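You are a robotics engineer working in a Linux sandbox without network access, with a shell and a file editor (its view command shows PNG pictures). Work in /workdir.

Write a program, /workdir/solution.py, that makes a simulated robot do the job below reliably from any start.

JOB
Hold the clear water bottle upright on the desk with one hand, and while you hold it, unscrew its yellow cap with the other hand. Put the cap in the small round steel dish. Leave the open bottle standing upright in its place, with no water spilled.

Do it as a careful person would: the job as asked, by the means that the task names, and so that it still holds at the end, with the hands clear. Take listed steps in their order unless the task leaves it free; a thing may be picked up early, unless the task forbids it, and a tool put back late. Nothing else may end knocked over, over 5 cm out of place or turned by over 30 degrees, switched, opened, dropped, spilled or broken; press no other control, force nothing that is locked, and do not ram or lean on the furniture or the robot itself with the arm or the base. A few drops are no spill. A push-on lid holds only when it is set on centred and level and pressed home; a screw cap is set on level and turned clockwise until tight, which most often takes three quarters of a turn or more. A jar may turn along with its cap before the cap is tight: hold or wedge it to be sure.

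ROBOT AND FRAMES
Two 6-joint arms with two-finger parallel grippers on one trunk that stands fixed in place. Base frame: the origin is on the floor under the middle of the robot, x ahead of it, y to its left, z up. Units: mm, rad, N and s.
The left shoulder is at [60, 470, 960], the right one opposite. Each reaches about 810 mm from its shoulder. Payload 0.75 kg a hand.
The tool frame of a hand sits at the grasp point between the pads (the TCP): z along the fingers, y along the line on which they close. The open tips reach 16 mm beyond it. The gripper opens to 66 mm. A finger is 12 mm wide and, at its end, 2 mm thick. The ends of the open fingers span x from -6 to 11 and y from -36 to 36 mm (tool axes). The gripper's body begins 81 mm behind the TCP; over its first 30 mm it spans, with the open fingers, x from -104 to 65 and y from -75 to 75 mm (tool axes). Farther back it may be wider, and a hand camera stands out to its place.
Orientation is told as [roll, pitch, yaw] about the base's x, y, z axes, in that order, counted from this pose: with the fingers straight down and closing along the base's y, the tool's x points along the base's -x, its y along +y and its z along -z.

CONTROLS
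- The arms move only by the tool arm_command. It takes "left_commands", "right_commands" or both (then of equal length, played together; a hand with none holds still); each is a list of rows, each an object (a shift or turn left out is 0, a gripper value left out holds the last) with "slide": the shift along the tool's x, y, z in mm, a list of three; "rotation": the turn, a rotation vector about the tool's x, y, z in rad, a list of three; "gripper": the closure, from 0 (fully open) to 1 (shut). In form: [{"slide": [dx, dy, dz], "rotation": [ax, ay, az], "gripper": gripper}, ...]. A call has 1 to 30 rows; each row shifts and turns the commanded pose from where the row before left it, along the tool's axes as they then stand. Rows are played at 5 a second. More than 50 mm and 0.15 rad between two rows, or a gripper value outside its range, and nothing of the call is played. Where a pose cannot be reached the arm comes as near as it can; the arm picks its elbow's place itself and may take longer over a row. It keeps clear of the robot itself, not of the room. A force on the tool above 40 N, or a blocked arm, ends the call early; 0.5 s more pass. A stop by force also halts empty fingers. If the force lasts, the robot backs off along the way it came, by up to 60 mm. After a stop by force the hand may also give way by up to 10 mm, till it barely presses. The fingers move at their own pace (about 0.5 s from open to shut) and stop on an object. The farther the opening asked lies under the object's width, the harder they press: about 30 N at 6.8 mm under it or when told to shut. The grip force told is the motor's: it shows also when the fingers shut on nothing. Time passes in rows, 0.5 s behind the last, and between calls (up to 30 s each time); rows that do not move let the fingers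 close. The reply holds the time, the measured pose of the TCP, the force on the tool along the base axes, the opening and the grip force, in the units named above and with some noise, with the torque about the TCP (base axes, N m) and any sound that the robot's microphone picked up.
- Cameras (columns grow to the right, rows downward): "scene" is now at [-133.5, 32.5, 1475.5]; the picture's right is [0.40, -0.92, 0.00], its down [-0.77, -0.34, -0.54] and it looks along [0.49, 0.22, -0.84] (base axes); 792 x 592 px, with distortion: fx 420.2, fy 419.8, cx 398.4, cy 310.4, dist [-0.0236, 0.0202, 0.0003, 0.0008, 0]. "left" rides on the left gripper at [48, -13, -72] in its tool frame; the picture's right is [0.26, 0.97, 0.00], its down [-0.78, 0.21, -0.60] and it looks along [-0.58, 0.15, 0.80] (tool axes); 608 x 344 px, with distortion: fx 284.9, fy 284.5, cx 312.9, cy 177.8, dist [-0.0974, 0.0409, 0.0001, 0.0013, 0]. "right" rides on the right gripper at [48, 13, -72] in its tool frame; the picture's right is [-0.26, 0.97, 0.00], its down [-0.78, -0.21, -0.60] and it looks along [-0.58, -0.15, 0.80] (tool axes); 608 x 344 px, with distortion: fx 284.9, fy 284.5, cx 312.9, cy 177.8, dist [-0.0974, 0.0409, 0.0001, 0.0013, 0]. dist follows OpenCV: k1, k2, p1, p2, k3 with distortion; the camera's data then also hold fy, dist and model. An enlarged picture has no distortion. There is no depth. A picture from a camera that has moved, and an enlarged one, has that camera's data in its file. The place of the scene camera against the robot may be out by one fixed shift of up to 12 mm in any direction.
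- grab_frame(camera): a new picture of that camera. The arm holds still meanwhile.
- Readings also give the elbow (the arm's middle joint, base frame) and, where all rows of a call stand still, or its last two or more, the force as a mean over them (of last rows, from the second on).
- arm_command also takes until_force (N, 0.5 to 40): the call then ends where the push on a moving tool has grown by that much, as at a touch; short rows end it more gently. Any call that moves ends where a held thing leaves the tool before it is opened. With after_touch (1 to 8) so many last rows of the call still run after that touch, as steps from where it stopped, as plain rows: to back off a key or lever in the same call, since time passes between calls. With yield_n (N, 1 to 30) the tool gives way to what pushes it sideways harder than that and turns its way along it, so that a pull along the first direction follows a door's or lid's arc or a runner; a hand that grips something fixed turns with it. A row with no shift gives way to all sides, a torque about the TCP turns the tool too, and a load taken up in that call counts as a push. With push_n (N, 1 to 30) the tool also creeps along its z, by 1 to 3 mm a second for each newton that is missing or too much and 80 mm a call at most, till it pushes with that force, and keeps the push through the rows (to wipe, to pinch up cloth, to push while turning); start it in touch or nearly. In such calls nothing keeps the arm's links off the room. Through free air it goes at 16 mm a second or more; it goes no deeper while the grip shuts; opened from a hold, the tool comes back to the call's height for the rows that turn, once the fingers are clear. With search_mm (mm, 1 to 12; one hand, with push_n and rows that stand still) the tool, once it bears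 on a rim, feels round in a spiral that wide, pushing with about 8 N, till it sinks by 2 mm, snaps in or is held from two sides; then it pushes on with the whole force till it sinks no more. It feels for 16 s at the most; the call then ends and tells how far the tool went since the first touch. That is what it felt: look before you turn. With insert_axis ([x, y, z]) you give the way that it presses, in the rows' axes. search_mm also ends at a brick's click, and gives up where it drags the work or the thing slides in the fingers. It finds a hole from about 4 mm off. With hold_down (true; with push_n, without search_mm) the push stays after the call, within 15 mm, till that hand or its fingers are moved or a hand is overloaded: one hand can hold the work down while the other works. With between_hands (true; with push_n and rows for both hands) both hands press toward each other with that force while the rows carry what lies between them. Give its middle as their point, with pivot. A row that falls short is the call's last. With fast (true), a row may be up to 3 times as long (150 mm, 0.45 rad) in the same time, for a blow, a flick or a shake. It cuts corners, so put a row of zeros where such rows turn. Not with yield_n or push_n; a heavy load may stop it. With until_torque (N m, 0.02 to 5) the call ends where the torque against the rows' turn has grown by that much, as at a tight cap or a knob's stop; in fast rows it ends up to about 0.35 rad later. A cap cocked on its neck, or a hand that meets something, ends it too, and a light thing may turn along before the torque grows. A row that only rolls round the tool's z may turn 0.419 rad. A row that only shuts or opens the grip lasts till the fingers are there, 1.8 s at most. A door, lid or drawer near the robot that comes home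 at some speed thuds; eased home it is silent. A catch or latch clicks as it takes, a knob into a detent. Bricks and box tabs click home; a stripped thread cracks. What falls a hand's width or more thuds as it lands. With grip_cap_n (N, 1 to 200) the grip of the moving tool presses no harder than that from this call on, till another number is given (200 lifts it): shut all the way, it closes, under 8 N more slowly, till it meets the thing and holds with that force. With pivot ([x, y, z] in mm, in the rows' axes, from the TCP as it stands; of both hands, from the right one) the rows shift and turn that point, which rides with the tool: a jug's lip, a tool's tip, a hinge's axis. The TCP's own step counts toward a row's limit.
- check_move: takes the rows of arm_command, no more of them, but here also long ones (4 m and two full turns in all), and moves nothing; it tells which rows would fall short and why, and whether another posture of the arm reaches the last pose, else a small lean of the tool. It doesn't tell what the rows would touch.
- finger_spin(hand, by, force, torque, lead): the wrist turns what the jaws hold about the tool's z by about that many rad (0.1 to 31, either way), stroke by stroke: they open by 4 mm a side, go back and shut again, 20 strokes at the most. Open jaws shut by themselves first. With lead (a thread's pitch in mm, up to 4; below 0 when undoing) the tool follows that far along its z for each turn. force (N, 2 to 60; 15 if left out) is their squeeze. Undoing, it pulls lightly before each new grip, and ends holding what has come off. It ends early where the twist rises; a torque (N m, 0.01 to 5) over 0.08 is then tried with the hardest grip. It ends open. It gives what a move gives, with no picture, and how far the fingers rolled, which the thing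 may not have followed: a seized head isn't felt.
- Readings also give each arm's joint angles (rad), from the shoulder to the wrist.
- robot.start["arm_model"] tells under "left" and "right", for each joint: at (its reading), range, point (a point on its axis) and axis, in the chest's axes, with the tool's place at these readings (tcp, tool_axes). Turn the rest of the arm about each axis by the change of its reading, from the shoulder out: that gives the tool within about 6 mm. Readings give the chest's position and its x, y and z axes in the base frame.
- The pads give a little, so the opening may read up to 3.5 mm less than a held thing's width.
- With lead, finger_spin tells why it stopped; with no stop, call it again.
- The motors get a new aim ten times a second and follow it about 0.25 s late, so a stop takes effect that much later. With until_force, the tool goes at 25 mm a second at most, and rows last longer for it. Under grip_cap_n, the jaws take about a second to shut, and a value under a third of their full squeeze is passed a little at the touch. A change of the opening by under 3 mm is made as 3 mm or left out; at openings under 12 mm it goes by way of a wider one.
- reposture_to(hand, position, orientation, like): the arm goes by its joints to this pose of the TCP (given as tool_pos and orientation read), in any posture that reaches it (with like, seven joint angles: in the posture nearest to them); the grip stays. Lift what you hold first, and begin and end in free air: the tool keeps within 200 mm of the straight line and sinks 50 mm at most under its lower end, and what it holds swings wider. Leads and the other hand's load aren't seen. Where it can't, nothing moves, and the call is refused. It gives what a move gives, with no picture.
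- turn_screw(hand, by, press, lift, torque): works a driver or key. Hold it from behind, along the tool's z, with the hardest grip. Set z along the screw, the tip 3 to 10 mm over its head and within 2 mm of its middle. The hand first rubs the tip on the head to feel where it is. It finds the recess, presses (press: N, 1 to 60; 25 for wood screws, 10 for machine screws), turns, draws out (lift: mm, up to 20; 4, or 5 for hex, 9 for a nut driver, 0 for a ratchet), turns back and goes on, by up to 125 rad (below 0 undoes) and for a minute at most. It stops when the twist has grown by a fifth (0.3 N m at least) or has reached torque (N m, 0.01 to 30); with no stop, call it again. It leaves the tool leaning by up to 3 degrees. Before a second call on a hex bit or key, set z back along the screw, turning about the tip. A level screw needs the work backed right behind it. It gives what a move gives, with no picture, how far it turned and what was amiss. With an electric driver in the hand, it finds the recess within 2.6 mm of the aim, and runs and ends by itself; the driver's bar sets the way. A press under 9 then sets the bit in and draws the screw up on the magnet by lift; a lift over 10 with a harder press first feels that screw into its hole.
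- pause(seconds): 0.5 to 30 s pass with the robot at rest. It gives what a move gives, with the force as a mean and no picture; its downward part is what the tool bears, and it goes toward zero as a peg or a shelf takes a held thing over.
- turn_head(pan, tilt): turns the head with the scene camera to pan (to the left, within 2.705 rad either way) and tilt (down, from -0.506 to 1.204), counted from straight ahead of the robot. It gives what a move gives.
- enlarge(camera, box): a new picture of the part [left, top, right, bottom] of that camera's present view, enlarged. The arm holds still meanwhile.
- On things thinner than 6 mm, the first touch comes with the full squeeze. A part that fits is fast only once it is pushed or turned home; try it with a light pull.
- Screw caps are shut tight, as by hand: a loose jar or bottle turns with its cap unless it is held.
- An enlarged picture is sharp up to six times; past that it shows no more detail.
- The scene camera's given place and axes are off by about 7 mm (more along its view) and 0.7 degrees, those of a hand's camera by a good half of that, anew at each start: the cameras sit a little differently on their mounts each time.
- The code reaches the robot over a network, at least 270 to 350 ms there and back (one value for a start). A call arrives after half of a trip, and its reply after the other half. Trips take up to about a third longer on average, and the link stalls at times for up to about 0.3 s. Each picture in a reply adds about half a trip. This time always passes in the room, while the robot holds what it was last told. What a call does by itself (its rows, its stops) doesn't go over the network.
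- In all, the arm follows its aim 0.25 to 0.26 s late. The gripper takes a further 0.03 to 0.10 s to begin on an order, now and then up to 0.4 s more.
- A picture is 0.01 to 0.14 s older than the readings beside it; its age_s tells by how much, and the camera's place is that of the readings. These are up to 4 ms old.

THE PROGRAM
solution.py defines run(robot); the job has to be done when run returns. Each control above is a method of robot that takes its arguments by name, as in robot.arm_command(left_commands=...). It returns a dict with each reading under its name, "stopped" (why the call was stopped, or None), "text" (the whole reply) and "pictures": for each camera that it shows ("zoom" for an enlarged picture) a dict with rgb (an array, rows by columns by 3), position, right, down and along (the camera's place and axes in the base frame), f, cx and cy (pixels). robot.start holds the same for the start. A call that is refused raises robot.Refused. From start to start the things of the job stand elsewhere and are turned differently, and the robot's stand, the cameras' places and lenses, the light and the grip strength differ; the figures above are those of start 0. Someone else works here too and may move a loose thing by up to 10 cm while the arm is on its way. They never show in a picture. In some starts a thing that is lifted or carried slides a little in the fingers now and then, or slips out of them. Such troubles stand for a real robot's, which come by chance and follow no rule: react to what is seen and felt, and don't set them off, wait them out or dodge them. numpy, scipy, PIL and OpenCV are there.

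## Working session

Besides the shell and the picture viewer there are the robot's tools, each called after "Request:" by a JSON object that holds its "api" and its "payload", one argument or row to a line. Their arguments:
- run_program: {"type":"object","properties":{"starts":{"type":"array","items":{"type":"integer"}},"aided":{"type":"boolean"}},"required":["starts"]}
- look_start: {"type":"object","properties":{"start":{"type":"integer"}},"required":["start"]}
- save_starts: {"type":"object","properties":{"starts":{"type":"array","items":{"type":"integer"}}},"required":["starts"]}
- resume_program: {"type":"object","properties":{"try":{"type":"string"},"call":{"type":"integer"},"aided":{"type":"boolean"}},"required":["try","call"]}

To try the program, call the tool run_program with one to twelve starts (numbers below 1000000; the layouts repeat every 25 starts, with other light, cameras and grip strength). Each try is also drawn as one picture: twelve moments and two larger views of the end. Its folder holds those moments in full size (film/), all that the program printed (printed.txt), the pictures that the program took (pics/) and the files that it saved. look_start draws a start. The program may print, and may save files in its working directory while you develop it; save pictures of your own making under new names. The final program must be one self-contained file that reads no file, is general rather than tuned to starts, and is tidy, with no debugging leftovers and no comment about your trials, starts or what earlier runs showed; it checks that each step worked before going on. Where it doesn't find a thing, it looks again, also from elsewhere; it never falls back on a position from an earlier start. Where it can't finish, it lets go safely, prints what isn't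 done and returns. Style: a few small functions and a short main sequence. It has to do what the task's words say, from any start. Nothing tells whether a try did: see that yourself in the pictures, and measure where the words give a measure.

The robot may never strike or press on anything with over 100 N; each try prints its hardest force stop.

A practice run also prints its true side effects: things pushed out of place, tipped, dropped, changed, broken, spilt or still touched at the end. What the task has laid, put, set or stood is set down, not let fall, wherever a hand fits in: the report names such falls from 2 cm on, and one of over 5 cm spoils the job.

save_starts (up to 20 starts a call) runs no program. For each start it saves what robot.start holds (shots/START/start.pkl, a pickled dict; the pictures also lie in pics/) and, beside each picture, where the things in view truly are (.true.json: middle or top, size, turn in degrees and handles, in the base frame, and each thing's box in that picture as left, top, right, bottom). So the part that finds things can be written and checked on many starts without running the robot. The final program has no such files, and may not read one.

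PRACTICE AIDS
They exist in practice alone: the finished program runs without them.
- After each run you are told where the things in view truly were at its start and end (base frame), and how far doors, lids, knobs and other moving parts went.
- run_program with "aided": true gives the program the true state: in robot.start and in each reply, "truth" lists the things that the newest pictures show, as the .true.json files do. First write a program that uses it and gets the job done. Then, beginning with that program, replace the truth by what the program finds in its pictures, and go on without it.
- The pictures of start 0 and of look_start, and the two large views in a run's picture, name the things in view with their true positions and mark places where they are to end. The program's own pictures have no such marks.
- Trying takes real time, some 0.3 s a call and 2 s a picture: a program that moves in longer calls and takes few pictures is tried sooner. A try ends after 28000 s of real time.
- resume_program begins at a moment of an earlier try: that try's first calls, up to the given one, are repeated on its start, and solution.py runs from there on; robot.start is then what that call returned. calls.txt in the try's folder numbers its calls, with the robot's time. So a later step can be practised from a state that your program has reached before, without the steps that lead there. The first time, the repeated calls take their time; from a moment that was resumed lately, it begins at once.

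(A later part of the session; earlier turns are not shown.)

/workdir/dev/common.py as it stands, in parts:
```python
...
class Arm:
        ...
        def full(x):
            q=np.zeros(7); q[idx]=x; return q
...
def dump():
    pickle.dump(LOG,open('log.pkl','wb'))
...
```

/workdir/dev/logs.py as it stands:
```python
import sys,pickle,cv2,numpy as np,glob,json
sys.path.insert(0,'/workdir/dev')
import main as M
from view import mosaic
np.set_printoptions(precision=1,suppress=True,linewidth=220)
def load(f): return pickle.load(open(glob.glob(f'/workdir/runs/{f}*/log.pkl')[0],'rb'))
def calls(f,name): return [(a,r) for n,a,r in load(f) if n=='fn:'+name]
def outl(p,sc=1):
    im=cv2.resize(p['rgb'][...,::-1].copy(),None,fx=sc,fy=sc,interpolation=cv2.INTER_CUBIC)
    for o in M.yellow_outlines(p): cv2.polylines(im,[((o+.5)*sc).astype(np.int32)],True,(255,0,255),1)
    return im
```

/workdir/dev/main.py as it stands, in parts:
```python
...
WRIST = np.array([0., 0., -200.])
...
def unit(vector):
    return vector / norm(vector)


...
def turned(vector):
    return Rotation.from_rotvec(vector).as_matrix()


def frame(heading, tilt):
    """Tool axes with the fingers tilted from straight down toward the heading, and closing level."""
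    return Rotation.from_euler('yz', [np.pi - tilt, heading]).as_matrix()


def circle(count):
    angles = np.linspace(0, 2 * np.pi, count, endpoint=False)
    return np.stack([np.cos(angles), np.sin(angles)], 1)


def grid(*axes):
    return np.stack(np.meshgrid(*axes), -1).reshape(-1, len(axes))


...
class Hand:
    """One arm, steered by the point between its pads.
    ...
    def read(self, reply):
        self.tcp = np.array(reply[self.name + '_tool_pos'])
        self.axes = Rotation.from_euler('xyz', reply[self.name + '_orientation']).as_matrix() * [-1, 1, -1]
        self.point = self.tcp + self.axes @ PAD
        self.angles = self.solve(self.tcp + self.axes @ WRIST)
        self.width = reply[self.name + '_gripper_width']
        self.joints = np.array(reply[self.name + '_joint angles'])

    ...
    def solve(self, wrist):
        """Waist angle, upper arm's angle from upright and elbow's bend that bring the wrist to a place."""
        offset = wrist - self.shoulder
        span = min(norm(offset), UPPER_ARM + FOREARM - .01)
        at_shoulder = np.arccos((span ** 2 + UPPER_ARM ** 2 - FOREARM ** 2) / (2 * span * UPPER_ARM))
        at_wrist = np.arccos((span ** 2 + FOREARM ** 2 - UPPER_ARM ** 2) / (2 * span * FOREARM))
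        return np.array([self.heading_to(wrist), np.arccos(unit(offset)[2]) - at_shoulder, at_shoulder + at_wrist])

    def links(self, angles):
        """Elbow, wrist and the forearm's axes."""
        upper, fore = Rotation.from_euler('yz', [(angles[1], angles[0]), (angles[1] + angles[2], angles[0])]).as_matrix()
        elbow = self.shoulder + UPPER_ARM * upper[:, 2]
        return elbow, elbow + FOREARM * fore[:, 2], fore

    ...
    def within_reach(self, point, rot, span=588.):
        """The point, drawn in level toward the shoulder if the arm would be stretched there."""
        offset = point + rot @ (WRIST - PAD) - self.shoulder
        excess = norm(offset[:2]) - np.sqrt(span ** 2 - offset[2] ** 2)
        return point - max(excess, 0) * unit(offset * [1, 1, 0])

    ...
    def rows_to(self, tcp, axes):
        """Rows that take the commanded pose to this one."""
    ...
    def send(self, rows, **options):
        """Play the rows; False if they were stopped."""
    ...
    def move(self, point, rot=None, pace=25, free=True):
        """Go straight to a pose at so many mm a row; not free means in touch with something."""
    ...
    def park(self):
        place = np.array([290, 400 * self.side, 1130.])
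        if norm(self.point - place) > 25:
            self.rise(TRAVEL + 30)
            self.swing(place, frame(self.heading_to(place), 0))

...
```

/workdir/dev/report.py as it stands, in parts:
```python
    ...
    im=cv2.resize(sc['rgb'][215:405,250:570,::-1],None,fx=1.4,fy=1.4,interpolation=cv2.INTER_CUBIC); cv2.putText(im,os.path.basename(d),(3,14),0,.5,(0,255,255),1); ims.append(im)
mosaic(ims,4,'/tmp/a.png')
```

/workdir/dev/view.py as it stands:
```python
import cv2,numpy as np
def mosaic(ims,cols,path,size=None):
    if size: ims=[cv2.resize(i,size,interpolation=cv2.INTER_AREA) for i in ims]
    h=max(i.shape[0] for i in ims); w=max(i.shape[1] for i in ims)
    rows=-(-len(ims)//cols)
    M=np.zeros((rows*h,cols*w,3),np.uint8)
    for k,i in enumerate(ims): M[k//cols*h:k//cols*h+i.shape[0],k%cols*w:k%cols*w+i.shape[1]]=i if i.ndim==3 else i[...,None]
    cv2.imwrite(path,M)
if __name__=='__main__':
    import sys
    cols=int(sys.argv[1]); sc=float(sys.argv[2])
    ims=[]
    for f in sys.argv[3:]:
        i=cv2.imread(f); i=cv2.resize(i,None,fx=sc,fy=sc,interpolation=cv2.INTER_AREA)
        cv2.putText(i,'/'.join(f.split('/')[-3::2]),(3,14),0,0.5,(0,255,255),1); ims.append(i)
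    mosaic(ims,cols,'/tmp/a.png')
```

```bash
cd /workdir && cat > dev/joints.py <<'E'
from logs import *
from scipy.spatial.transform import Rotation as R
from numpy.linalg import norm
class Rb: pass
def ik(h,tcp,axes):
    a=h.solve(tcp+axes@M.WRIST); f=h.links(a)[2]
    m=f.T@axes
    e=R.from_matrix(m).as_euler('ZYZ')
    return np.r_[a,e]
def series(run,name):
    """[(call no, commanded joints per row, measured joints after, reply)]"""
    L=load(run); rb=Rb(); rb.start=L[0][2]
    M.Hand.calibrate=lambda s,p: np.zeros(3)
    h=M.Hand(rb,name); aim=(h.tcp,h.axes); out=[]; n=0
    for f,k,r in L[1:]:
        if f.startswith('fn:'): continue
        n+=1
        if f=='reposture_to' and k['hand']==name:
            aim=(np.array(k['position']),R.from_euler('xyz',k['orientation']).as_matrix()*[-1,1,-1]); cmd=[ik(h,*aim)]
        elif f=='arm_command' and name+'_commands' in k:
            cmd=[]
            for row in k[name+'_commands']:
                aim=(aim[0]+aim[1]@np.array(row.get('slide',[0,0,0])),aim[1]@M.turned(row.get('rotation',[0,0,0]))); cmd.append(ik(h,*aim))
        else: continue
        h.read(r)
        out.append((n,np.array(cmd),ik(h,h.tcp,h.axes),r,h.point.copy()))
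        if r['stopped']: aim=(h.tcp,h.axes)
    return out
if __name__=='__main__':
    S=series(sys.argv[1],sys.argv[2]); prev=None
    np.set_printoptions(precision=1,suppress=True,linewidth=220,formatter={'float':lambda x:f'{x:6.1f}'})
    wrap=lambda x:(x+np.pi)%(2*np.pi)-np.pi
    for n,c,q,r,p in S:
        if prev is not None and int(sys.argv[3])<=n<=int(sys.argv[4]):
            print(n,len(c),'dcmd',wrap(c[-1]-prev[0])*1000,'dq',wrap(q-prev[1])*1000,'lag',wrap(q-c[-1])*1000)
        prev=c[-1],q
E
dev/py dev/joints.py 014_start3 right 37 105; echo;  dev/py dev/joints.py 014_start10 right 46 70
```

```text
37 5 dcmd [  79.7   62.0   17.1  -95.2  -46.0   41.0] dq [  75.2   58.5   29.4  -85.6  -45.5   39.2] lag [  -3.0   -8.2   41.7    1.0   -5.4   -3.1]
38 2 dcmd [   1.8  -48.8  138.3    6.0  -79.5  -30.4] dq [   1.8    0.7  111.6    0.9  -73.2  -26.0] lag [  -3.0   41.3   15.1   -4.1    0.9    1.3]
39 2 dcmd [   1.4   75.6 -128.6   -3.5   39.1   15.9] dq [   2.3   21.1  -90.4   -0.8   17.0   11.1] lag [  -2.0  -13.1   53.2   -1.4  -21.2   -3.4]
40 2 dcmd [ -12.0 -111.0  133.8    3.7  -44.4  -16.9] dq [  -8.5  -60.5  102.0    1.0  -29.1  -12.5] lag [   1.5   37.4   21.4   -4.1   -5.8    1.0]
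41 2 dcmd [  12.0   63.9  -37.8   -0.7    2.6    2.6] dq [   3.3   25.0  -27.0   -0.3    0.0   -4.4] lag [  -7.2   -1.5   32.1   -3.7   -8.4   -6.0]
42 2 dcmd [   5.0  -51.4   33.4    0.7   -6.9   -2.8] dq [   8.8    1.0   -3.3   -0.6    6.6    2.5] lag [  -3.4   50.9   -4.5   -4.9    5.1   -0.7]
43 2 dcmd [  -9.7   -4.8    2.9   -0.4    7.8    1.9] dq [  -2.3   -6.3   12.0   -3.1   -3.3    2.2] lag [   4.0   49.4    4.6   -7.7   -6.1   -0.3]
44 2 dcmd [  -1.0   54.0  -40.8   -0.6    1.9    2.3] dq [  -1.7    3.8  -13.2    1.5    0.4    1.2] lag [   3.3   -0.8   32.2   -5.6   -7.6   -1.4]
46 2 dcmd [ -17.0 -136.9  220.0   66.4 -156.2  -85.2] dq [ -16.5  -88.3  192.8   63.9 -150.0  -77.0] lag [   3.9   47.8    5.0   -8.1   -1.4    6.7]
48 2 dcmd [  18.5  119.6 -180.6  -58.7  135.2   71.0] dq [  13.9   74.4 -161.4  -50.0  127.5   58.5] lag [  -0.6    2.6   24.2    0.6   -9.1   -5.7]
49 2 dcmd [ -10.2  -60.5   53.0    2.1  -12.0   -7.8] dq [  -3.8  -18.6   38.4   -4.0   -3.0    0.8] lag [   5.7   44.5    9.5   -5.6   -0.1    2.9]
50 2 dcmd [   0.2   61.3  -52.5   -2.1   15.5    8.1] dq [  -0.0   18.9  -42.7   -4.7   11.1   11.7] lag [   5.5    2.1   19.4   -8.1   -4.4    6.5]
51 2 dcmd [   7.6  -54.6   39.0    0.7  -11.4   -3.0] dq [   3.5   -5.9   13.2    2.3    3.2   -0.7] lag [   1.5   50.8   -6.4   -6.5   10.2    8.7]
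52 2 dcmd [  -7.5   55.2  -34.5   -0.7   11.5    3.0] dq [  -3.5   14.5  -23.0   -0.2    7.1    1.5] lag [   5.5   10.2    5.0   -6.0    5.7    7.3]
54 2 dcmd [  -7.2 -101.7  139.7   38.5 -100.8  -49.1] dq [  -7.6  -57.7  123.5   35.4  -93.9  -49.0] lag [   5.0   54.2  -11.2   -9.1   12.6    7.5]
55 2 dcmd [   4.6   52.0  -35.0   -1.9   11.0    5.5] dq [  -0.1    0.8   -8.1    2.7    1.1   -2.6] lag [   0.3    3.0   15.6   -4.6    2.7   -0.7]
57 2 dcmd [   7.2   54.2 -110.0  -34.7   94.8   45.0] dq [   3.2   54.2 -107.2  -30.3   88.6   37.6] lag [  -3.6    2.9   18.4   -0.2   -3.5   -8.1]
58 2 dcmd [   3.1  -60.3   45.8    1.1   -8.9   -4.4] dq [   4.0  -17.9   36.3   -0.1   -3.1    2.1] lag [  -2.7   45.3    8.8   -1.5    2.4   -1.6]
59 2 dcmd [  -8.9   69.4  -65.4   -1.5   16.7    6.1] dq [  -1.9   30.5  -56.7   -2.8    9.4    5.9] lag [   4.4    6.4   17.5   -2.8   -5.0   -1.8]
60 2 dcmd [   8.6  -61.0   45.9    1.3  -17.0   -5.5] dq [   2.9  -24.8   43.8    1.4  -14.9   -6.8] lag [  -1.3   42.5   15.4   -2.8   -3.0   -3.0]
62 15 dcmd [ 224.3    5.5   53.8 -701.1  -64.7 1829.8] dq [ 221.4  -31.3   52.6 -694.3  -62.1 1828.9] lag [  -4.1    5.7   14.2    4.0   -0.4   -3.9]
63 2 dcmd [   1.0  -41.0   13.4    0.0   -5.5   -0.0] dq [   3.1   -0.1   -0.9   -4.0    0.9    5.4] lag [  -2.0   46.6   -0.1   -0.1    6.0    1.6]
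64 2 dcmd [  -7.5   -5.3   17.3   -0.5   -1.4    1.7] dq [  -5.3   -7.1   29.5    3.7  -11.9   -0.2] lag [   0.2   44.8   12.1    4.2   -4.6   -0.3]
65 2 dcmd [   5.3   52.2  -37.6    1.7   11.0   -5.5] dq [   0.2   24.1  -54.9    0.8   24.0   -9.1] lag [  -4.9   16.7   -5.1    3.2    8.4   -4.0]
66 2 dcmd [   3.6  -44.4   30.3   -0.9   -5.2    2.7] dq [   2.7   -9.6   29.0   -0.2   -7.2    1.7] lag [  -5.8   51.5   -6.5    3.9    6.4   -5.0]
67 2 dcmd [   0.3   38.7  -21.7    1.4   10.2   -4.5] dq [  -0.2    1.1   -7.2    1.5   11.3   -2.5] lag [  -6.4   13.8    8.1    3.9    7.4   -3.0]
68 2 dcmd [   0.5    8.9  -25.2    0.7    5.7   -2.2] dq [   0.4    3.0  -25.2    1.0    2.8   -2.8] lag [  -6.4    7.9    8.1    4.3    4.5   -3.7]
69 2 dcmd [  -0.2  -57.0   53.1   -2.0  -18.2    6.5] dq [   2.8   -9.2   30.6   -0.6   -2.5    5.4] lag [  -3.4   55.7  -14.4    5.7   20.2   -4.8]
71 2 dcmd [ -13.1   -1.3   10.6   16.4  -14.6   -2.2] dq [  -7.1   -7.1   19.0    9.7  -24.9    2.4] lag [   2.5   49.9   -6.0   -1.0    9.8   -0.2]
73 3 dcmd [   0.0    0.0    0.0    0.0    0.0    0.0] dq [  -1.7   -2.7    6.8    5.5   -6.2   -1.1] lag [   0.8   47.2    0.8    4.5    3.6   -1.3]
74 18 dcmd [-217.6   89.6 -112.0  682.9   91.5 -1821.0] dq [-215.7   45.3  -93.8  671.5   82.5 -1810.0] lag [   2.7    2.9   19.0   -6.9   -5.4    9.7]
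75 3 dcmd [   0.0    0.0    0.0    0.0    0.0    0.0] dq [  -0.5    2.8   -5.9    2.1    4.2   -9.0] lag [   2.2    5.8   13.2   -4.8   -1.2    0.7]
76 15 dcmd [ 222.0  -47.6  101.1 -681.3  -98.4 1824.3] dq [ 218.0  -55.0  121.3 -676.7 -110.7 1823.9] lag [  -1.8   -1.6   33.3   -0.1  -13.5    0.3]
77 2 dcmd [  -7.1  -52.4   -4.9   -0.8   -9.8    2.2] dq [  -3.9    0.1  -26.7    3.9    9.8    2.8] lag [   1.4   50.9   11.5    4.5    6.0    0.9]
78 2 dcmd [   3.9  -14.7   66.7   -1.5  -13.2    4.3] dq [  -0.2  -21.7   60.3   -3.1  -17.2    0.6] lag [  -2.8   44.0    5.1    2.9    2.0   -2.8]
79 2 dcmd [   1.3   71.3  -55.3    2.2   18.1   -6.1] dq [   1.8   30.6  -43.9   -0.3   19.6   -0.3] lag [  -2.3    3.2   16.4    0.4    3.5    3.1]
80 2 dcmd [   0.3    1.5  -17.4    0.5    6.0   -1.3] dq [   0.9    7.0  -26.4    2.1    6.5   -1.6] lag [  -1.6    8.7    7.4    2.0    4.0    2.8]
81 2 dcmd [  -4.2  -52.8   35.3   -1.2  -11.5    3.5] dq [   0.4  -20.7   42.2   -0.2  -16.1    0.8] lag [   3.0   40.7   14.3    3.1   -0.6    0.1]
82 2 dcmd [  -2.3   39.4  -17.9    0.8    4.1   -2.3] dq [  -0.5   -1.0   -1.7   -3.8   -0.9    3.4] lag [   4.8    0.4   30.5   -1.5   -5.6    5.7]
84 3 dcmd [   0.0    0.0    0.0    0.0    0.0    0.0] dq [  -0.1    0.2   -1.2    1.8   -1.1   -0.1] lag [   4.7    0.5   29.3    0.3   -6.8    5.6]
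85 18 dcmd [-217.3   51.8 -111.3  682.4   97.7 -1828.6] dq [-218.2   54.0 -109.6  688.1   93.7 -1819.7] lag [   3.8    2.7   31.0    5.9  -10.8   14.4]
86 3 dcmd [   0.0    0.0    0.0    0.0    0.0    0.0] dq [  -2.9    5.6  -15.8   -4.7    8.4  -13.1] lag [   1.0    8.3   15.1    1.3   -2.4    1.3]
87 15 dcmd [ 224.4  -49.7  103.5 -683.6  -98.8 1831.7] dq [ 219.9  -56.8  113.9 -682.0 -104.3 1830.1] lag [  -3.5    1.2   25.5    2.9   -7.9   -0.4]
88 2 dcmd [   0.8  -52.2   39.5   -1.0  -11.2    2.8] dq [   5.0   -2.8   16.4   -5.3   -1.6    6.2] lag [   0.7   50.7    2.3   -1.4    1.7    3.0]
89 2 dcmd [  -7.2   -0.8  -29.1    0.7    8.6   -1.8] dq [  -1.7   -8.4   -3.3    0.1    0.8   -1.1] lag [   6.2   43.0   28.1   -2.0   -6.1    3.8]
90 2 dcmd [  -1.2   -1.7   42.2   -1.2   -9.1    3.6] dq [  -3.3   -4.3   28.1   -2.2   -6.4    5.6] lag [   4.0   40.4   14.0   -3.0   -3.4    5.9]
91 2 dcmd [   6.4   58.3  -58.5    1.7   15.7   -4.7] dq [   1.7   17.4  -41.9    1.8    7.2   -0.9] lag [  -0.7   -0.5   30.7   -2.9  -12.0    9.7]
92 2 dcmd [   0.9  -55.1   45.9   -1.8  -15.3    5.0] dq [   0.9   -4.5   16.5   -0.1   -0.6   -2.2] lag [  -0.7   50.1    1.3   -1.2    2.6    2.5]
93 2 dcmd [  -0.1    0.3  -36.9    1.3    9.7   -3.6] dq [   0.2   -1.1  -31.0    3.2   10.0   -1.6] lag [  -0.3   48.8    7.2    0.7    2.9    4.5]
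94 2 dcmd [  -5.4  -17.9   68.1   -2.2  -18.6    6.0] dq [  -3.1  -15.7   63.1    0.9  -19.8   -0.0] lag [   2.1   51.0    2.2    3.7    1.7   -1.5]
96 2 dcmd [   3.5   72.8  -58.0    3.6   27.1  -10.9] dq [   2.7   21.3  -23.4   -1.6    9.0    3.5] lag [   1.4   -0.4   36.9   -1.4  -16.4   12.8]
97 2 dcmd [  -1.9    5.8  -41.1    0.5    5.4   -1.4] dq [   0.0    6.1  -41.4   -0.7    8.8   -3.4] lag [   3.2   -0.2   36.6   -2.6  -13.1   10.7]
98 2 dcmd [  -0.5  -75.4   83.4   -3.1  -23.2    9.1] dq [  -2.2  -38.5   71.8   -0.4  -18.3   -0.1] lag [   1.5   36.7   25.0    0.2   -8.2    1.5]
99 2 dcmd [   1.5   64.9  -72.3    3.0   22.8   -8.7] dq [  -0.5   19.5  -51.3    3.8   11.1   -4.1] lag [  -0.5   -8.6   46.0    1.0  -19.9    6.1]
100 2 dcmd [   1.1  -55.4   62.5   -2.4  -21.5    6.9] dq [   0.1   -8.0   38.6   -4.7   -5.2    2.9] lag [  -1.5   38.8   22.0   -1.3   -3.6    2.1]
101 2 dcmd [   2.4   68.6  -72.1    2.4   23.0   -6.8] dq [   2.3   19.4  -47.8    3.8   10.2    2.3] lag [  -1.5  -10.4   46.3    0.1  -16.5   11.2]
102 2 dcmd [  -4.2  -64.8   60.0   -1.7  -17.1    4.8] dq [  -0.6  -15.2   28.8    0.5    1.9   -2.3] lag [   2.0   39.2   15.0    2.4    2.5    4.0]
103 2 dcmd [  -0.5   63.7  -48.1    1.0    8.1   -2.9] dq [  -1.3   22.6  -37.3    2.7    4.2   -4.1] lag [   1.2   -1.9   25.8    4.0   -1.3    2.9]
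105 2 dcmd [   0.4  -57.2   41.4   -1.1   -8.4    2.6] dq [   0.7   -6.0   14.2   -6.6   -0.4    0.9] lag [   1.5   49.4   -1.4   -1.5    6.7    1.2]

46 2 dcmd [  -5.7  -61.5   51.9   -2.8  -15.0    5.9] dq [  -1.9  -21.8   50.7   -5.5  -18.1    7.7] lag [  -0.4   44.2   21.1    3.6   -6.2    0.6]
47 2 dcmd [  -0.4   54.5  -40.2    5.0   15.6  -10.3] dq [  -2.2    1.2  -12.1    2.7    1.9   -5.6] lag [  -2.2   -9.0   49.3    1.3  -19.9    5.3]
48 2 dcmd [   3.6    5.1   -2.7   -1.8   -5.8    3.7] dq [   0.1   13.5  -16.8    0.3    0.4   -0.1] lag [  -5.7   -0.7   35.1    3.4  -13.7    1.5]
50 2 dcmd [   1.6  -46.6   -8.0  -16.4   10.6   -8.2] dq [   0.0    3.0  -29.4  -10.3   24.2  -12.2] lag [  -7.3   48.8   13.8    9.5   -0.2   -2.5]
51 2 dcmd [   1.2   -9.4   31.3   -1.2   -4.6    2.7] dq [   0.7   -1.1    4.3   -1.7   -0.4   -6.0] lag [  -7.9   57.2  -13.2    9.0    4.1  -11.2]
52 2 dcmd [   0.9   -5.7   21.5    0.6    2.6   -1.4] dq [   3.9   -8.9   27.0   -2.6    9.6    3.3] lag [  -4.8   53.9   -7.8    5.7   11.1   -6.5]
53 2 dcmd [  -4.8   90.7  -97.5    9.7   32.6  -21.4] dq [  -0.2   40.7  -68.3    4.2   14.7  -13.2] lag [  -0.2    3.9   21.5    0.2   -6.8    1.7]
54 2 dcmd [  -1.8  -67.8   50.4   -4.2  -13.2    9.3] dq [  -0.2  -33.8   55.1    0.4   -9.2    6.3] lag [   1.4   37.9   26.2    4.7   -2.8   -1.3]
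55 2 dcmd [  -2.5   64.8  -73.1    7.9   24.4  -17.7] dq [  -0.0   24.1  -66.2    2.2   22.5  -11.3] lag [   3.9   -2.7   33.1   -1.1   -4.8    5.2]
56 2 dcmd [  -1.2  -55.1   64.6  -10.3  -31.0   22.9] dq [  -2.9    2.3   22.6    2.5  -16.9    5.9] lag [   2.2   54.7   -8.9   11.8    9.3  -11.8]
57 2 dcmd [   0.1   -8.3    3.6    4.0    9.2   -8.5] dq [  -0.5   -9.2   14.2   -0.9   -1.8    2.3] lag [   1.7   53.9    1.7    6.9   -1.7   -0.9]
58 2 dcmd [   9.2   -6.1   15.6   -3.6   -7.0    7.7] dq [   7.6  -34.3   22.0  -16.3  -12.0   16.4] lag [   0.1   25.7    8.0   -5.7   -6.6    7.8]
60 2 dcmd [  -9.4   -1.3   49.5   -4.6  -35.7   22.2] dq [  -5.1   -0.4   40.2   -4.3  -30.4   17.0] lag [   4.4   26.6   -1.3   -5.4   -1.3    2.5]
61 2 dcmd [  -1.3   40.7  -51.3    3.6   12.3   -7.5] dq [  -1.2    6.7  -49.5    4.8   11.3   -6.7] lag [   4.5   -7.3    0.5   -4.3   -2.3    3.3]
62 2 dcmd [  -0.1  -58.3   99.2  -10.7  -30.4   21.8] dq [  -1.4  -20.8   99.3   -7.3  -34.8   24.1] lag [   3.2   30.3    0.6   -0.8   -6.7    5.6]
63 2 dcmd [   0.1   73.8  -92.0   15.4   42.1  -31.6] dq [  -0.7   24.3  -70.5    8.2   34.3  -25.9] lag [   2.4  -19.2   22.1   -8.1  -14.5   11.2]
65 3 dcmd [   0.0    0.0    0.0    0.0    0.0    0.0] dq [   1.1   -0.1   -0.4    0.1    0.6    2.0] lag [   3.5  -19.4   21.7   -8.0  -13.9   13.2]
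66 15 dcmd [-280.1   -1.5   24.4 1117.8  -26.1 -1754.2] dq [-281.2    2.0   11.4 1121.5  -19.1 -1760.9] lag [   2.4  -15.9    8.7   -4.3   -6.9    6.5]
67 3 dcmd [   0.0    0.0    0.0    0.0    0.0    0.0] dq [  -0.4    1.3   -2.2    1.4    2.5   -0.6] lag [   2.0  -14.5    6.5   -2.9   -4.4    5.9]
68 12 dcmd [ 285.4   10.1  -37.4 -1122.7   20.2 1761.1] dq [ 279.5   11.3  -36.2 -1113.8   16.7 1749.2] lag [  -3.8  -13.3    7.7    6.0   -7.9   -5.9]
69 2 dcmd [   1.2  -63.5   49.3   -1.4   -9.6    3.1] dq [   3.4  -22.7   45.9  -10.0   -4.0   12.1] lag [  -1.6   27.5    4.3   -2.5   -2.3    3.1]
70 2 dcmd [  -4.5   61.9  -45.5    4.8   18.0  -10.3] dq [  -1.0   20.5  -38.1    2.7    9.6  -10.2] lag [   1.9  -13.8   11.6   -4.6  -10.6    3.2]
```

```bash
cd /workdir && cat > dev/exp1.py <<'E'

def run(robot):
    import pickle
    h = Hand(robot, 'right'); Hand(robot, 'left').park(); h.park()
    rng = np.random.default_rng(1); log = []
    for point, rot in ((np.array([513., -70, 1060]), frame(1.2, .45)), (np.array([420., -90, 1050]), frame(.8, 0))):
        h.move(h.within_reach(point, rot), rot)
        q0 = h.solve(h.aim[0] + h.aim[1] @ WRIST); rel = h.links(q0)[2].T @ h.aim[1]; q = q0.copy()
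        print(q0)
        for i in range(72):
            n, tail = ((1, 1), (5, 1), (1, 5))[i % 3]
            new = q0 + rng.uniform(-1, 1, 3) * [.015, .05, .05]
            rows = []
            for s in np.arange(1, n + 1) / n:
                _, w, f = h.links(q + (new - q) * s); ax = f @ rel
                rows += h.rows_to(w - ax @ WRIST, ax)
            j0 = h.joints.copy(); a0 = h.angles
            ok = h.send(rows + [{}] * tail)
            log.append((n, tail, q.copy(), new, a0, h.angles, j0, h.joints.copy(), ok)); q = new
            if not ok: q = h.solve(h.aim[0] + h.aim[1] @ WRIST)
    pickle.dump(log, open('exp.pkl', 'wb'))
E
cat dev/main.py dev/exp1.py > solution.py
```

```text
(no output)
```

Request:
{"api": "run_program", "payload": {
  "starts": [3]
}}

```text
start 3: the program ran to its end; ended at 278 s after 150 calls; force stops 0; side effects: none; picture: runs/015_start3/film.png
truly, at the start (base frame, mm): water bottle middle [513.0, -73.0, 856.0], turned 25.0 degrees; lid middle [513.0, -73.0, 960.0], turned 25.0 degrees; steel screw dish middle [530.0, -180.0, 760.0], turned -90.0 degrees
truly, at the end (base frame, mm): water bottle middle [513.0, -73.0, 856.0], turned 25.0 degrees; lid middle [513.0, -73.0, 960.0], turned 25.0 degrees; steel screw dish middle [530.0, -180.0, 760.0], turned -90.0 degrees; new sealing strip length middle [650.0, -108.0, 753.0], turned to 0.0 degrees (shut 0.0, open 50.0); new sealing strip length middle [650.0, -66.0, 753.0], turned to -0.0 degrees (shut 0.0, open 50.0); new sealing strip middle [650.0, -150.0, 754.0], turned -90.0 degrees; new sealing strip length middle [650.0, -24.0, 753.0], turned to -0.0 degrees (shut 0.0, open 50.0); new sealing strip length middle [650.0, -192.0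, 753.0], turned to 0.0 degrees (shut 0.0, open 50.0); new sealing strip length middle [650.0, -234.0, 753.0], turned to -0.0 degrees (shut 0.0, open 50.0); new sealing strip length middle [650.0, -276.0, 753.0], turned to -0.0 degrees (shut 0.0, open 50.0)
truly, parts that move: new sealing strip length turns from 0 (shut) to 50 (open) degrees: -0 at the start, -0 to -0 on the way, -0 at the end; new sealing strip length turns from 0 (shut) to 50 (open) degrees: 0 at the start, 0 to 0 on the way, 0 at the end; new sealing strip length turns from 0 (shut) to 50 (open) degrees: -0 at the start, -0 to -0 on the way, -0 at the end; new sealing strip length turns from 0 (shut) to 50 (open) degrees: 0 at the start, 0 to 0 on the way, 0 at the end; new sealing strip length turns from 0 (shut) to 50 (open) degrees: -0 at the start, -0 to -0 on the way, -0 at the end; new sealing strip length turns from 0 (shut) to 50 (open) degrees: -0 at the start, -0 to -0 on the way, -0 at the end
[0.64553383 0.83517425 0.45143985]
[0.81521473 0.81020834 0.42345742]
```

```bash
cd /workdir && cat > /tmp/e1.py <<'E'
from logs import *
L=pickle.load(open('runs/015_start3/exp.pkl','rb'))
import matplotlib; matplotlib.use('Agg'); import matplotlib.pyplot as plt
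fig,ax=plt.subplots(2,3,figsize=(16,9))
for b in range(2):
  for j in range(3):
    for m,c in (((1,1),'r'),((5,1),'g'),((1,5),'b')):
        X=[((new-q)[j]*1000,(a1-new)[j]*1000) for n,t,q,new,a0,a1,j0,j1,ok in L[b*72:b*72+72] if (n,t)==m]
        X=[((new-a0)[j]*1000,(a1-new)[j]*1000) for n,t,q,new,a0,a1,j0,j1,ok in L[b*72:b*72+72] if (n,t)==m]
        X=np.array(X); ax[b,j].plot(X[:,0],X[:,1],c+'.',label=str(m))
    ax[b,j].grid(); ax[b,j].set_xlabel('cmd - previous actual'); ax[b,j].set_ylabel('lag')
ax[0,0].legend(); plt.savefig('/tmp/a.png',dpi=90)
for n,t,q,new,a0,a1,j0,j1,ok in L[:8]: print((a1-a0)*1000,(j1-j0)*1000)
E
dev/py /tmp/e1.py
```

```text
Traceback (most recent call last):
  File "/tmp/e1.py", line 3, in <module>
    import matplotlib; matplotlib.use('Agg'); import matplotlib.pyplot as plt
    ^^^^^^^^^^^^^^^^^
ModuleNotFoundError: No module named 'matplotlib'
```

View /tmp/a.png

```text
The path /tmp/a.png does not exist. Please provide a valid path.
```

```bash
cd /workdir && cat > dev/plot.py <<'E'
import cv2,numpy as np
def panel(sets,xr,yr,title,W=500,H=400):
    im=np.full((H,W,3),255,np.uint8)
    px=lambda x,y:(int((x-xr[0])/(xr[1]-xr[0])*W),int(H-(y-yr[0])/(yr[1]-yr[0])*H))
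    for y in np.arange(np.ceil(yr[0]/10)*10,yr[1],10): cv2.line(im,px(xr[0],y),px(xr[1],y),(220,220,220)); cv2.putText(im,f'{y:.0f}',px(xr[0],y),0,.4,(0,0,0))
    for x in np.arange(np.ceil(xr[0]/20)*20,xr[1],20): cv2.line(im,px(x,yr[0]),px(x,yr[1]),(220,220,220)); cv2.putText(im,f'{x:.0f}',px(x,yr[0]+1),0,.4,(0,0,0))
    for X,c in sets:
        for x,y in X: cv2.circle(im,px(x,y),3,c,-1)
    cv2.putText(im,title,(40,15),0,.5,(0,0,0)); cv2.rectangle(im,(0,0),(W-1,H-1),(0,0,0)); return im
E
cat > /tmp/e1.py <<'E'
from logs import *
from plot import panel
L=pickle.load(open('runs/015_start3/exp.pkl','rb')); ims=[]
for b in range(2):
  for j in range(3):
    S=[([((new-a0)[j]*1000,(a1-new)[j]*1000) for n,t,q,new,a0,a1,j0,j1,ok in L[b*72:b*72+72] if (n,t)==m],c) for m,c in (((1,1),(0,0,255)),((5,1),(0,160,0)),((1,5),(255,0,0)))]
    ims.append(panel(S,(-130,110),(-30,70),f'pose {b} joint {j}: lag over (cmd - prev); red 1+1, green 5+1, blue 1+5'))
mosaic(ims,3,'/tmp/a.png')
for n,t,q,new,a0,a1,j0,j1,ok in L[:8]: print((a1-a0)*1000,(j1-j0)*1000)
E
dev/py /tmp/e1.py
```

```text
[  0.3  40.1 -29.8] [  0.  40.   0. -30.   1.   4.  -2.]
[ 11.  -20.1  12. ] [ 10. -19.   0.  12.   2.   3.  -2.]
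[ 0.4 -3.9 17.5] [ 0. -2.  0. 14.  0. -1.  0.]
[-21.3   4.2  12.4] [-20.   2.   0.  14.   0.  -7.  -2.]
[ 3.5 -0.9 -8.2] [  3.   2.   0. -10.   0.  -2.   4.]
[  6.7 -35.5   6.2] [  7. -37.   0.   7.  -2.  -4.  -2.]
[-3.4 -2.2 15.6] [-3.  0.  0. 12.  0.  9.  2.]
[-0.9  6.5 20. ] [ 0.  4.  0. 24. -1.  2.  0.]
```

View /tmp/a.png

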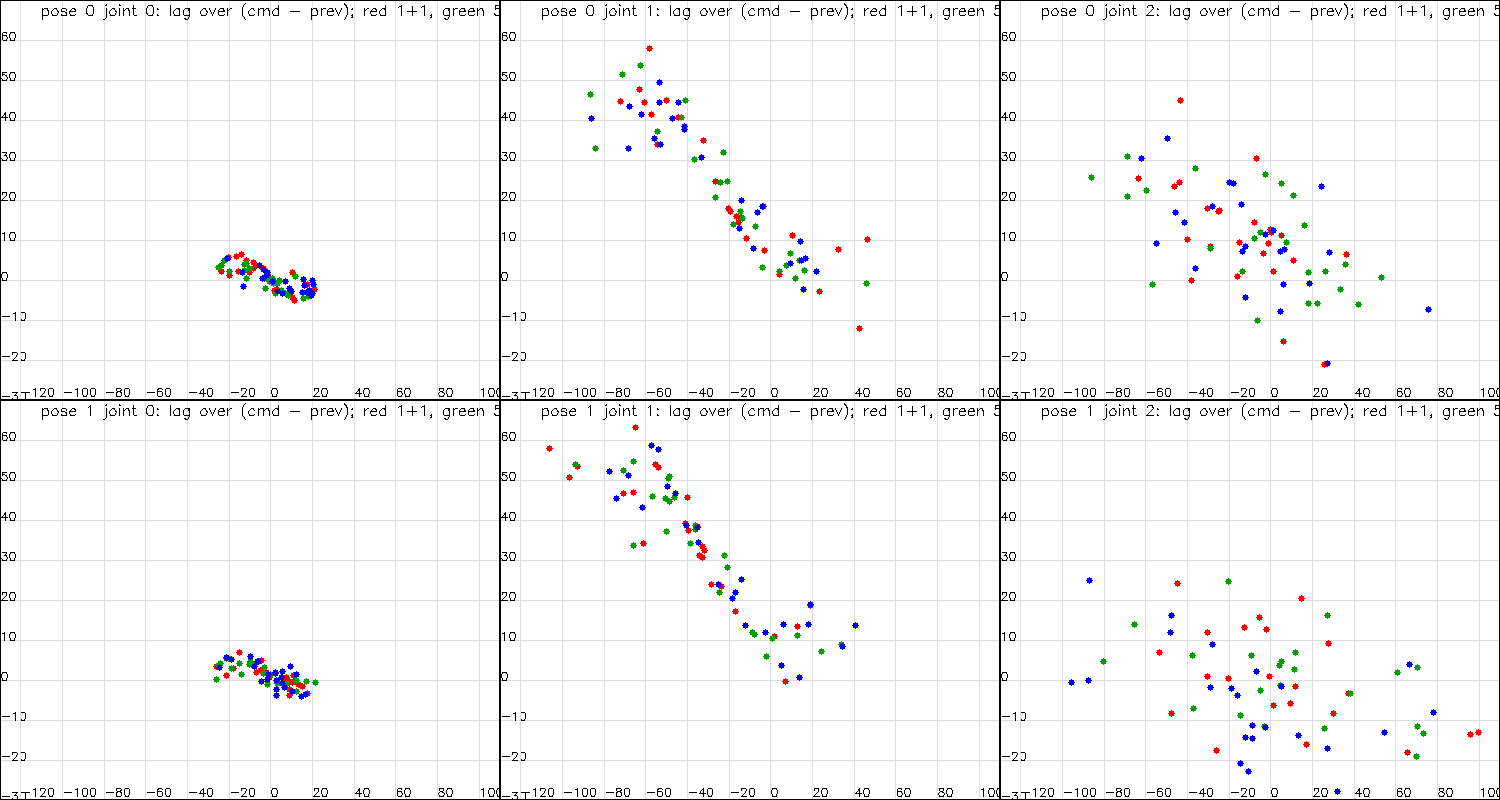

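```bash
cd /workdir && cat > /tmp/e2.py <<'E'
from logs import *
from scipy.optimize import least_squares
L=pickle.load(open('runs/015_start3/exp.pkl','rb'))
h=M.Hand.__new__(M.Hand); h.shoulder=np.zeros(3)
for b in range(2):
    D=L[b*72:b*72+72]
    def res(p,use_prev):
        out=[]; st=D[0][4]
        for n,t,q,new,a0,a1,j0,j1,ok in D:
            st=np.clip(a0 if use_prev else st,new+p[:3],new+p[3:])
            e,w,f=h.links(st); w1=h.links(a1)[1]; u=M.unit(w); l=M.unit(np.cross(M.UP,u))
            out.append([(w1-w)@u,(w1-w)@np.cross(u,l),(w1-w)@l])
        return np.array(out)
    for up in (True,False):
        f=least_squares(lambda p:res(p,up).ravel(),np.array([-3,5,0,3,45,20])/1000,x_scale=.01)
        r=res(f.x,up); print(b,up,f.x*1000,'std radial, normal, lateral',np.round(r.std(0),2).tolist(),'autocorr',[round(np.corrcoef(r[1:,i],r[:-1,i])[0,1],2) for i in range(3)], 'by mode',[np.round(r[i::3].std(0),1).tolist() for i in range(3)])
E
dev/py /tmp/e2.py
```

```text
0 True [-2.3  4.5  6.   3.1 43.5 16.5] std radial, normal, lateral [0.79, 2.57, 0.89] autocorr [np.float64(0.28), np.float64(-0.05), np.float64(0.39)] by mode [[0.9, 2.1, 0.9], [0.8, 3.2, 0.9], [0.8, 2.3, 0.8]]
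0 False [-2.3  6.   4.6  2.8 42.4 17.8] std radial, normal, lateral [0.82, 3.38, 0.97] autocorr [np.float64(0.44), np.float64(0.4), np.float64(0.5)] by mode [[0.9, 3.1, 1.0], [0.8, 3.7, 1.0], [0.8, 3.3, 0.9]]
1 True [-0.9 12.9 -6.7  3.6 50.6 -3.1] std radial, normal, lateral [0.88, 3.01, 0.88] autocorr [np.float64(0.34), np.float64(0.11), np.float64(0.23)] by mode [[1.1, 4.0, 0.7], [0.7, 2.5, 0.7], [0.7, 2.2, 1.1]]
1 False [-0.8  9.   1.5  3.5 44.5  4.1] std radial, normal, lateral [0.89, 3.32, 0.88] autocorr [np.float64(0.36), np.float64(0.18), np.float64(0.29)] by mode [[1.1, 4.3, 0.8], [0.7, 3.0, 0.6], [0.8, 2.4, 1.1]]
```

```bash
cd /workdir && cat > /tmp/e3.py <<'E'
from logs import *
from plot import panel
from scipy.optimize import least_squares
L=pickle.load(open('runs/015_start3/exp.pkl','rb'))
h=M.Hand.__new__(M.Hand); h.shoulder=np.zeros(3)
ims=[]
for b in range(2):
    D=L[b*72:b*72+72]
    # joint readings
    q=np.array([d[3] for d in D]); j1=np.array([d[7] for d in D]); j0=np.array([d[6] for d in D]); a1=np.array([d[5] for d in D])
    J1=j1[:,[0,1,3]]; J0=j0[:,[0,1,3]]; off=(a1-J1).mean(0); print('off',off*1000,(a1-J1).std(0)*1000); J1=J1+off; J0=J0+off
    lag=(J1-q)*1000; mv=(J1-J0)*1000
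    col=lambda v:(0,0,255) if v>6 else (255,0,0) if v<-6 else (0,160,0)
    ims.append(panel([([(mv[i,1],lag[i,1])],col(mv[i,2])) for i in range(72)],(-80,80),(-30,70),'shoulder lag over its move; colour elbow move'))
    ims.append(panel([([(mv[i,2],lag[i,2])],col(mv[i,1])) for i in range(72)],(-110,110),(-30,70),'elbow lag over its move; colour shoulder move'))
    ims.append(panel([([(lag[i,1],lag[i,2])],col(mv[i,1])) for i in range(72)],(-20,80),(-30,70),'elbow lag over shoulder lag'))
mosaic(ims,3,'/tmp/a.png')
E
dev/py /tmp/e3.py
```

```text
off [  -0.2  194.5 -193.5] [0.7 1.5 2.5]
off [  -0.   195.  -194.5] [0.6 1.4 2.2]
```

View /tmp/a.png

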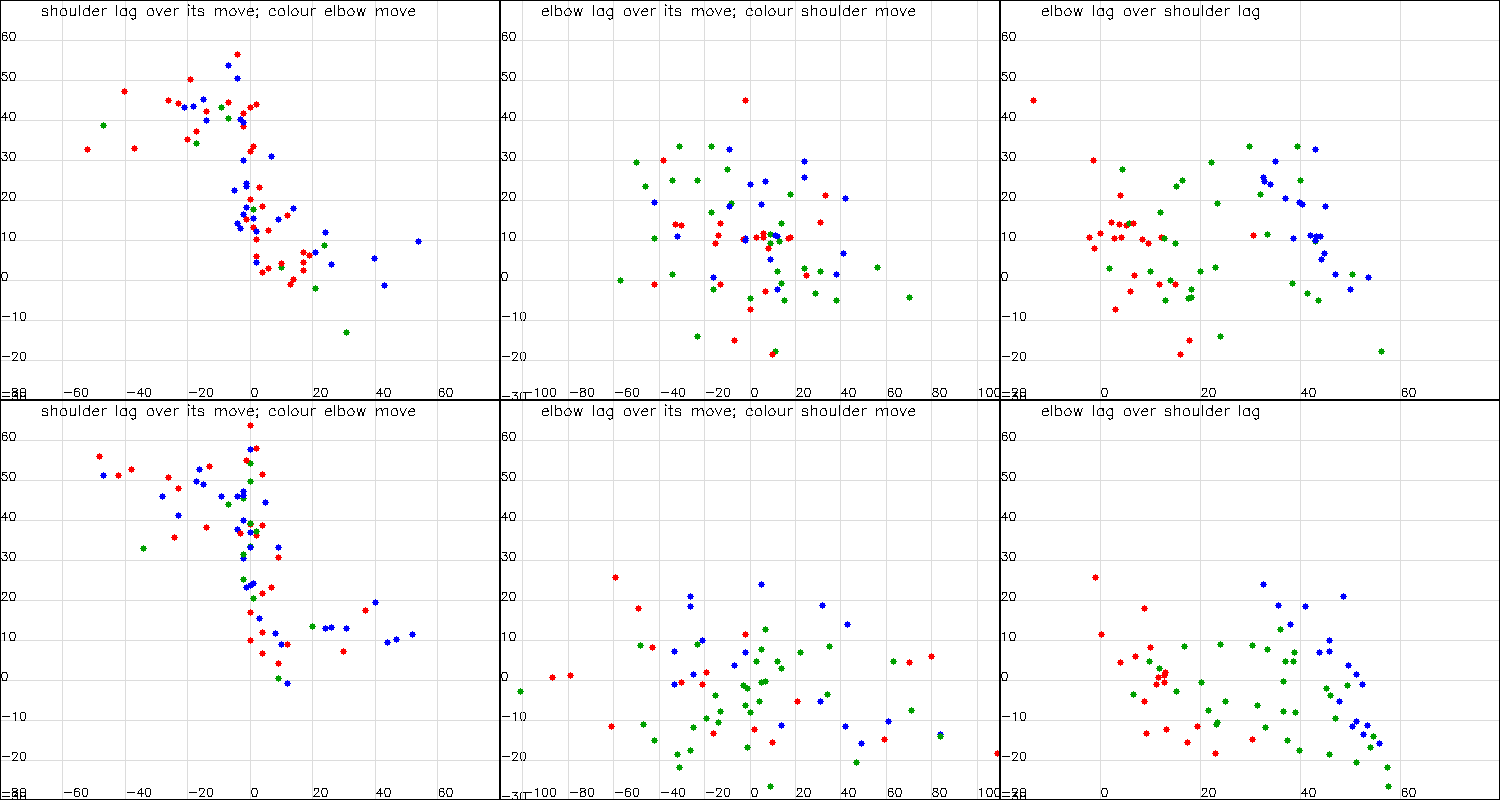

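```bash
cd /workdir && cat > /tmp/e4.py <<'E'
from logs import *
from scipy.optimize import least_squares, brentq
L=pickle.load(open('runs/015_start3/exp.pkl','rb'))
h=M.Hand.__new__(M.Hand); h.shoulder=np.zeros(3)
np.set_printoptions(precision=2)
for b in range(2):
    D=L[b*72:b*72+72]
    def res(p,full=False):
        out=[]
        for n,t,q,new,a0,a1,j0,j1,ok in D:
            # noise k along the radial mode so that the elbow matches
            best=None
            ks=np.linspace(-.05,.05,201)[:,None]; c=new+ks*np.array([0,-.5,1]); st=np.clip(a0,c+[-1,p[0],p[1]],c+[1,p[2],p[3]])
            cost=((st-a1)[:,1:]**2).sum(1)/.002**2+(ks[:,0]/.012)**2; i=cost.argmin()
            d=(a1-st[i]); out.append([d[1]*1000,d[2]*1000,ks[i,0]*1000,np.sqrt(cost[i]),(a1-a0)[1]*1000])
        out=np.array(out); return out if full else out[:,3]
    f=least_squares(res,np.array([5,5,45,15])/1000-np.array([0,.01,0,.01])*b,x_scale=.01,diff_step=None)
    r=res(f.x,True); print(b,f.x*1000,r.std(0),'autocorr k',np.corrcoef(r[1:,2],r[:-1,2])[0,1])
    for nm,m in (('on',r[:,4]>10),('back',r[:,4]<-10),('stuck',abs(r[:,4])<4)):
        lagn=np.array([(d[5]-d[3])@[0,600,300] for d in D]); mv=np.array([(d[5]-d[4])[2] for d in D])
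        print('  ',nm,m.sum(),'resid',r[m].mean(0)[:2],r[m].std(0)[:2],'normal lag mm',lagn[m].mean().round(1),lagn[m].std().round(1),'elbow on/back',lagn[m&(mv>0)].mean().round(1),lagn[m&(mv<0)].mean().round(1))
E
dev/py /tmp/e4.py
```

```text
0 [ 3.82  6.01 44.24 16.65] [ 2.72  1.27 12.26  0.91 18.8 ] autocorr k 0.3274605744186076
   on 20 resid [0.14 0.11] [2.27 1.42] normal lag mm 5.8 2.5 elbow on/back 4.7 7.0
   back 15 resid [-0.   -0.23] [2.09 1.98] normal lag mm 29.1 2.2 elbow on/back 28.5 30.4
   stuck 21 resid [-0.49  0.06] [1.85 0.48] normal lag mm 18.3 8.3 elbow on/back 17.4 19.2
1 [ 14.35 -11.26  52.42  -4.63] [ 2.56  1.31 14.6   1.08 19.53] autocorr k 0.3456137289681981
   on 14 resid [0.5  0.35] [2.69 1.35] normal lag mm 6.9 2.2 elbow on/back 6.0 7.3
   back 16 resid [0.31 0.44] [2.   1.09] normal lag mm 29.3 2.1 elbow on/back 27.8 31.1
   stuck 32 resid [ 0.09 -0.08] [2.06 0.55] normal lag mm 19.7 7.1 elbow on/back 20.1 19.3
```

```bash
cd /workdir && cat > /tmp/e5.py <<'E'
from joints import *
import itertools,re,os
h=M.Hand.__new__(M.Hand); h.shoulder=np.zeros(3)
cache='/tmp/moves.pkl'
if not os.path.exists(cache):
    D=[]
    for d in sorted(glob.glob('runs/01[234]*')):
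        run=os.path.basename(d); txt=open(d+'/printed.txt').read()
        free={int(m[1]) for m in re.finditer(r'#(\d+) t=\d+ . (move|swing) (?!.*CONTACT)',txt)}
        for nm in('left','right'):
            D.append([(n in free and not r['stopped'],c,q) for n,c,q,r,p in series(run,nm)])
    pickle.dump(D,open(cache,'wb'))
D=pickle.load(open(cache,'rb'))
def pad(q):
    _,w,f=h.links(q[:3]); return w+f@R.from_euler('ZYZ',q[3:]).as_matrix()@(M.PAD-M.WRIST)
# lag statistics against posture for decisive moves
rows=[]
for S in D:
    for (f0,c0,q0),(f,c,q) in zip(S,S[1:]):
        if not f or len(c)<4: continue
        d=c[-1]-c[-4]
        rows.append(np.r_[q[:3],d[:3]*1000,(q-c[-1])[:3]*1000,(q-q0)[:3]*1000])
rows=np.array(rows)
for lo,hi in((0,.7),(.7,1.1),(1.1,1.6),(1.6,3)):
    m=(rows[:,2]>lo)&(rows[:,2]<hi); s=f'bend {lo}-{hi}:'
    for j in range(3):
        for sg in(-1,1):
            mm=m&(rows[:,3+j]*sg>25)&(rows[:,9+j]*sg>25); v=rows[mm,6+j]+(rows[mm,8]/2 if j==1 else 0)
            s+=f'  j{j}{"-+"[sg>0]} {v.mean():5.1f}±{v.std():4.1f}({len(v)})' if len(v) else '  none'
    print(s)
E
dev/py /tmp/e5.py
```

```text
bend 0-0.7:  j0-   2.5± 1.6(22)  j0+  -2.9± 1.4(24)  j1-  49.0± 9.6(9)  j1+  13.4± 2.4(40)  j2-  17.5±12.1(59)  j2+  -0.8±10.2(8)
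bend 0.7-1.1:  j0-   2.7± 1.8(7)  j0+  -2.8± 1.5(8)  j1-  52.3± 9.9(23)  j1+  10.6± 4.0(43)  j2-  15.8± 7.9(30)  j2+  -1.2± 6.9(25)
bend 1.1-1.6:  j0-   0.7± 1.4(4)  j0+  -1.2± 2.2(10)  j1-  46.1± 8.9(22)  j1+   9.1± 8.2(42)  j2-  14.5± 3.9(36)  j2+   0.0± 6.5(19)
bend 1.6-3:  j0-   3.5± 3.0(5)  j0+  -3.1± 2.3(4)  j1-  36.0± 8.8(10)  j1+   7.4± 4.5(33)  j2-  15.8± 3.5(19)  j2+  -1.0± 3.4(7)
```

```bash
cd /workdir && cat >> /tmp/e5.py <<'E'
def ev(g,ge,gd,we,mode='new',init=(.038,.01)):
    E=[]
    for S in D:
        lag=np.array([[.0025,init[0],.007+we/2],[-.0025,init[1],.007-we/2]]); dr=np.zeros(3)
        for (f0,c0,q0),(f,c,q) in zip(S,S[1:]):
            if not f: continue
            st=q0[:3].copy(); sense=(c[-1]>c0[-1])[:3].astype(int)
            for r in c:
                n=np.clip(st,r[:3]+lag[1],r[:3]+lag[0]); sense=np.where(abs(n-st)>1e-4,n>st,sense); st=n
            if abs(pad(q)-pad(c[-1])).max()>60: continue
            pred=pad(np.r_[st,c[-1][3:]])+dr
            E.append((norm(pad(q)-pred),len(c)))
            l=np.clip((q-c[-1])[:3],[-.015,-.015,-.035],[.015,.08,.045])
            e=l-lag[sense,range(3)]
            if mode=='new':
                lag+=ge*e[2]*np.array([0,-.5,1]); lag[sense[0],0]+=ge*e[0]; lag[sense[1],1]+=g*(e[1]+e[2]/2)
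                lag=np.array([np.maximum(lag[0],lag[sense,range(3)]),np.minimum(lag[1],lag[sense,range(3)])])
                dr+=gd*(pad(q)-pad(np.r_[c[-1][:3]+l,c[-1][3:]])-dr)
            else:
                lag[sense,range(3)]=l; lag=np.array([np.maximum(lag[0],l),np.minimum(lag[1],l)])
                dr=pad(q)-pad(np.r_[c[-1][:3]+l,c[-1][3:]])
    E=np.array(E); s=E[:,1]<=3
    return f'short {np.sqrt((E[s,0]**2).mean()):.2f} p95 {np.percentile(E[s,0],95):.1f} <2: {(E[s,0]<2).mean():.2f} | long {np.sqrt((E[~s,0]**2).mean()):.2f} p95 {np.percentile(E[~s,0],95):.1f}'
print('old',ev(1,1,1,.016,'old'))
for a in ((1,1,1,.016),(.5,.5,.5,.016),(.3,.3,.3,.016),(.5,.25,.25,.016),(.7,.3,.3,.016),(.5,.5,.5,.01),(.5,.3,.3,.012),(.5,.15,.15,.014)): print(a,ev(*a))
E
dev/py /tmp/e5.py | tail -9
```

```text
old short 5.56 p95 10.3 <2: 0.27 | long 5.12 p95 11.2
(1, 1, 1, 0.016) short 5.26 p95 11.3 <2: 0.34 | long 4.83 p95 9.6
(0.5, 0.5, 0.5, 0.016) short 4.96 p95 9.8 <2: 0.40 | long 4.01 p95 8.1
(0.3, 0.3, 0.3, 0.016) short 5.40 p95 11.7 <2: 0.37 | long 3.93 p95 7.8
(0.5, 0.25, 0.25, 0.016) short 5.28 p95 11.1 <2: 0.42 | long 3.99 p95 8.1
(0.7, 0.3, 0.3, 0.016) short 5.07 p95 10.3 <2: 0.42 | long 4.20 p95 8.4
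(0.5, 0.5, 0.5, 0.01) short 5.10 p95 10.3 <2: 0.40 | long 4.13 p95 8.7
(0.5, 0.3, 0.3, 0.012) short 5.24 p95 10.5 <2: 0.42 | long 4.03 p95 8.4
(0.5, 0.15, 0.15, 0.014) short 5.67 p95 13.4 <2: 0.42 | long 4.02 p95 8.4
```

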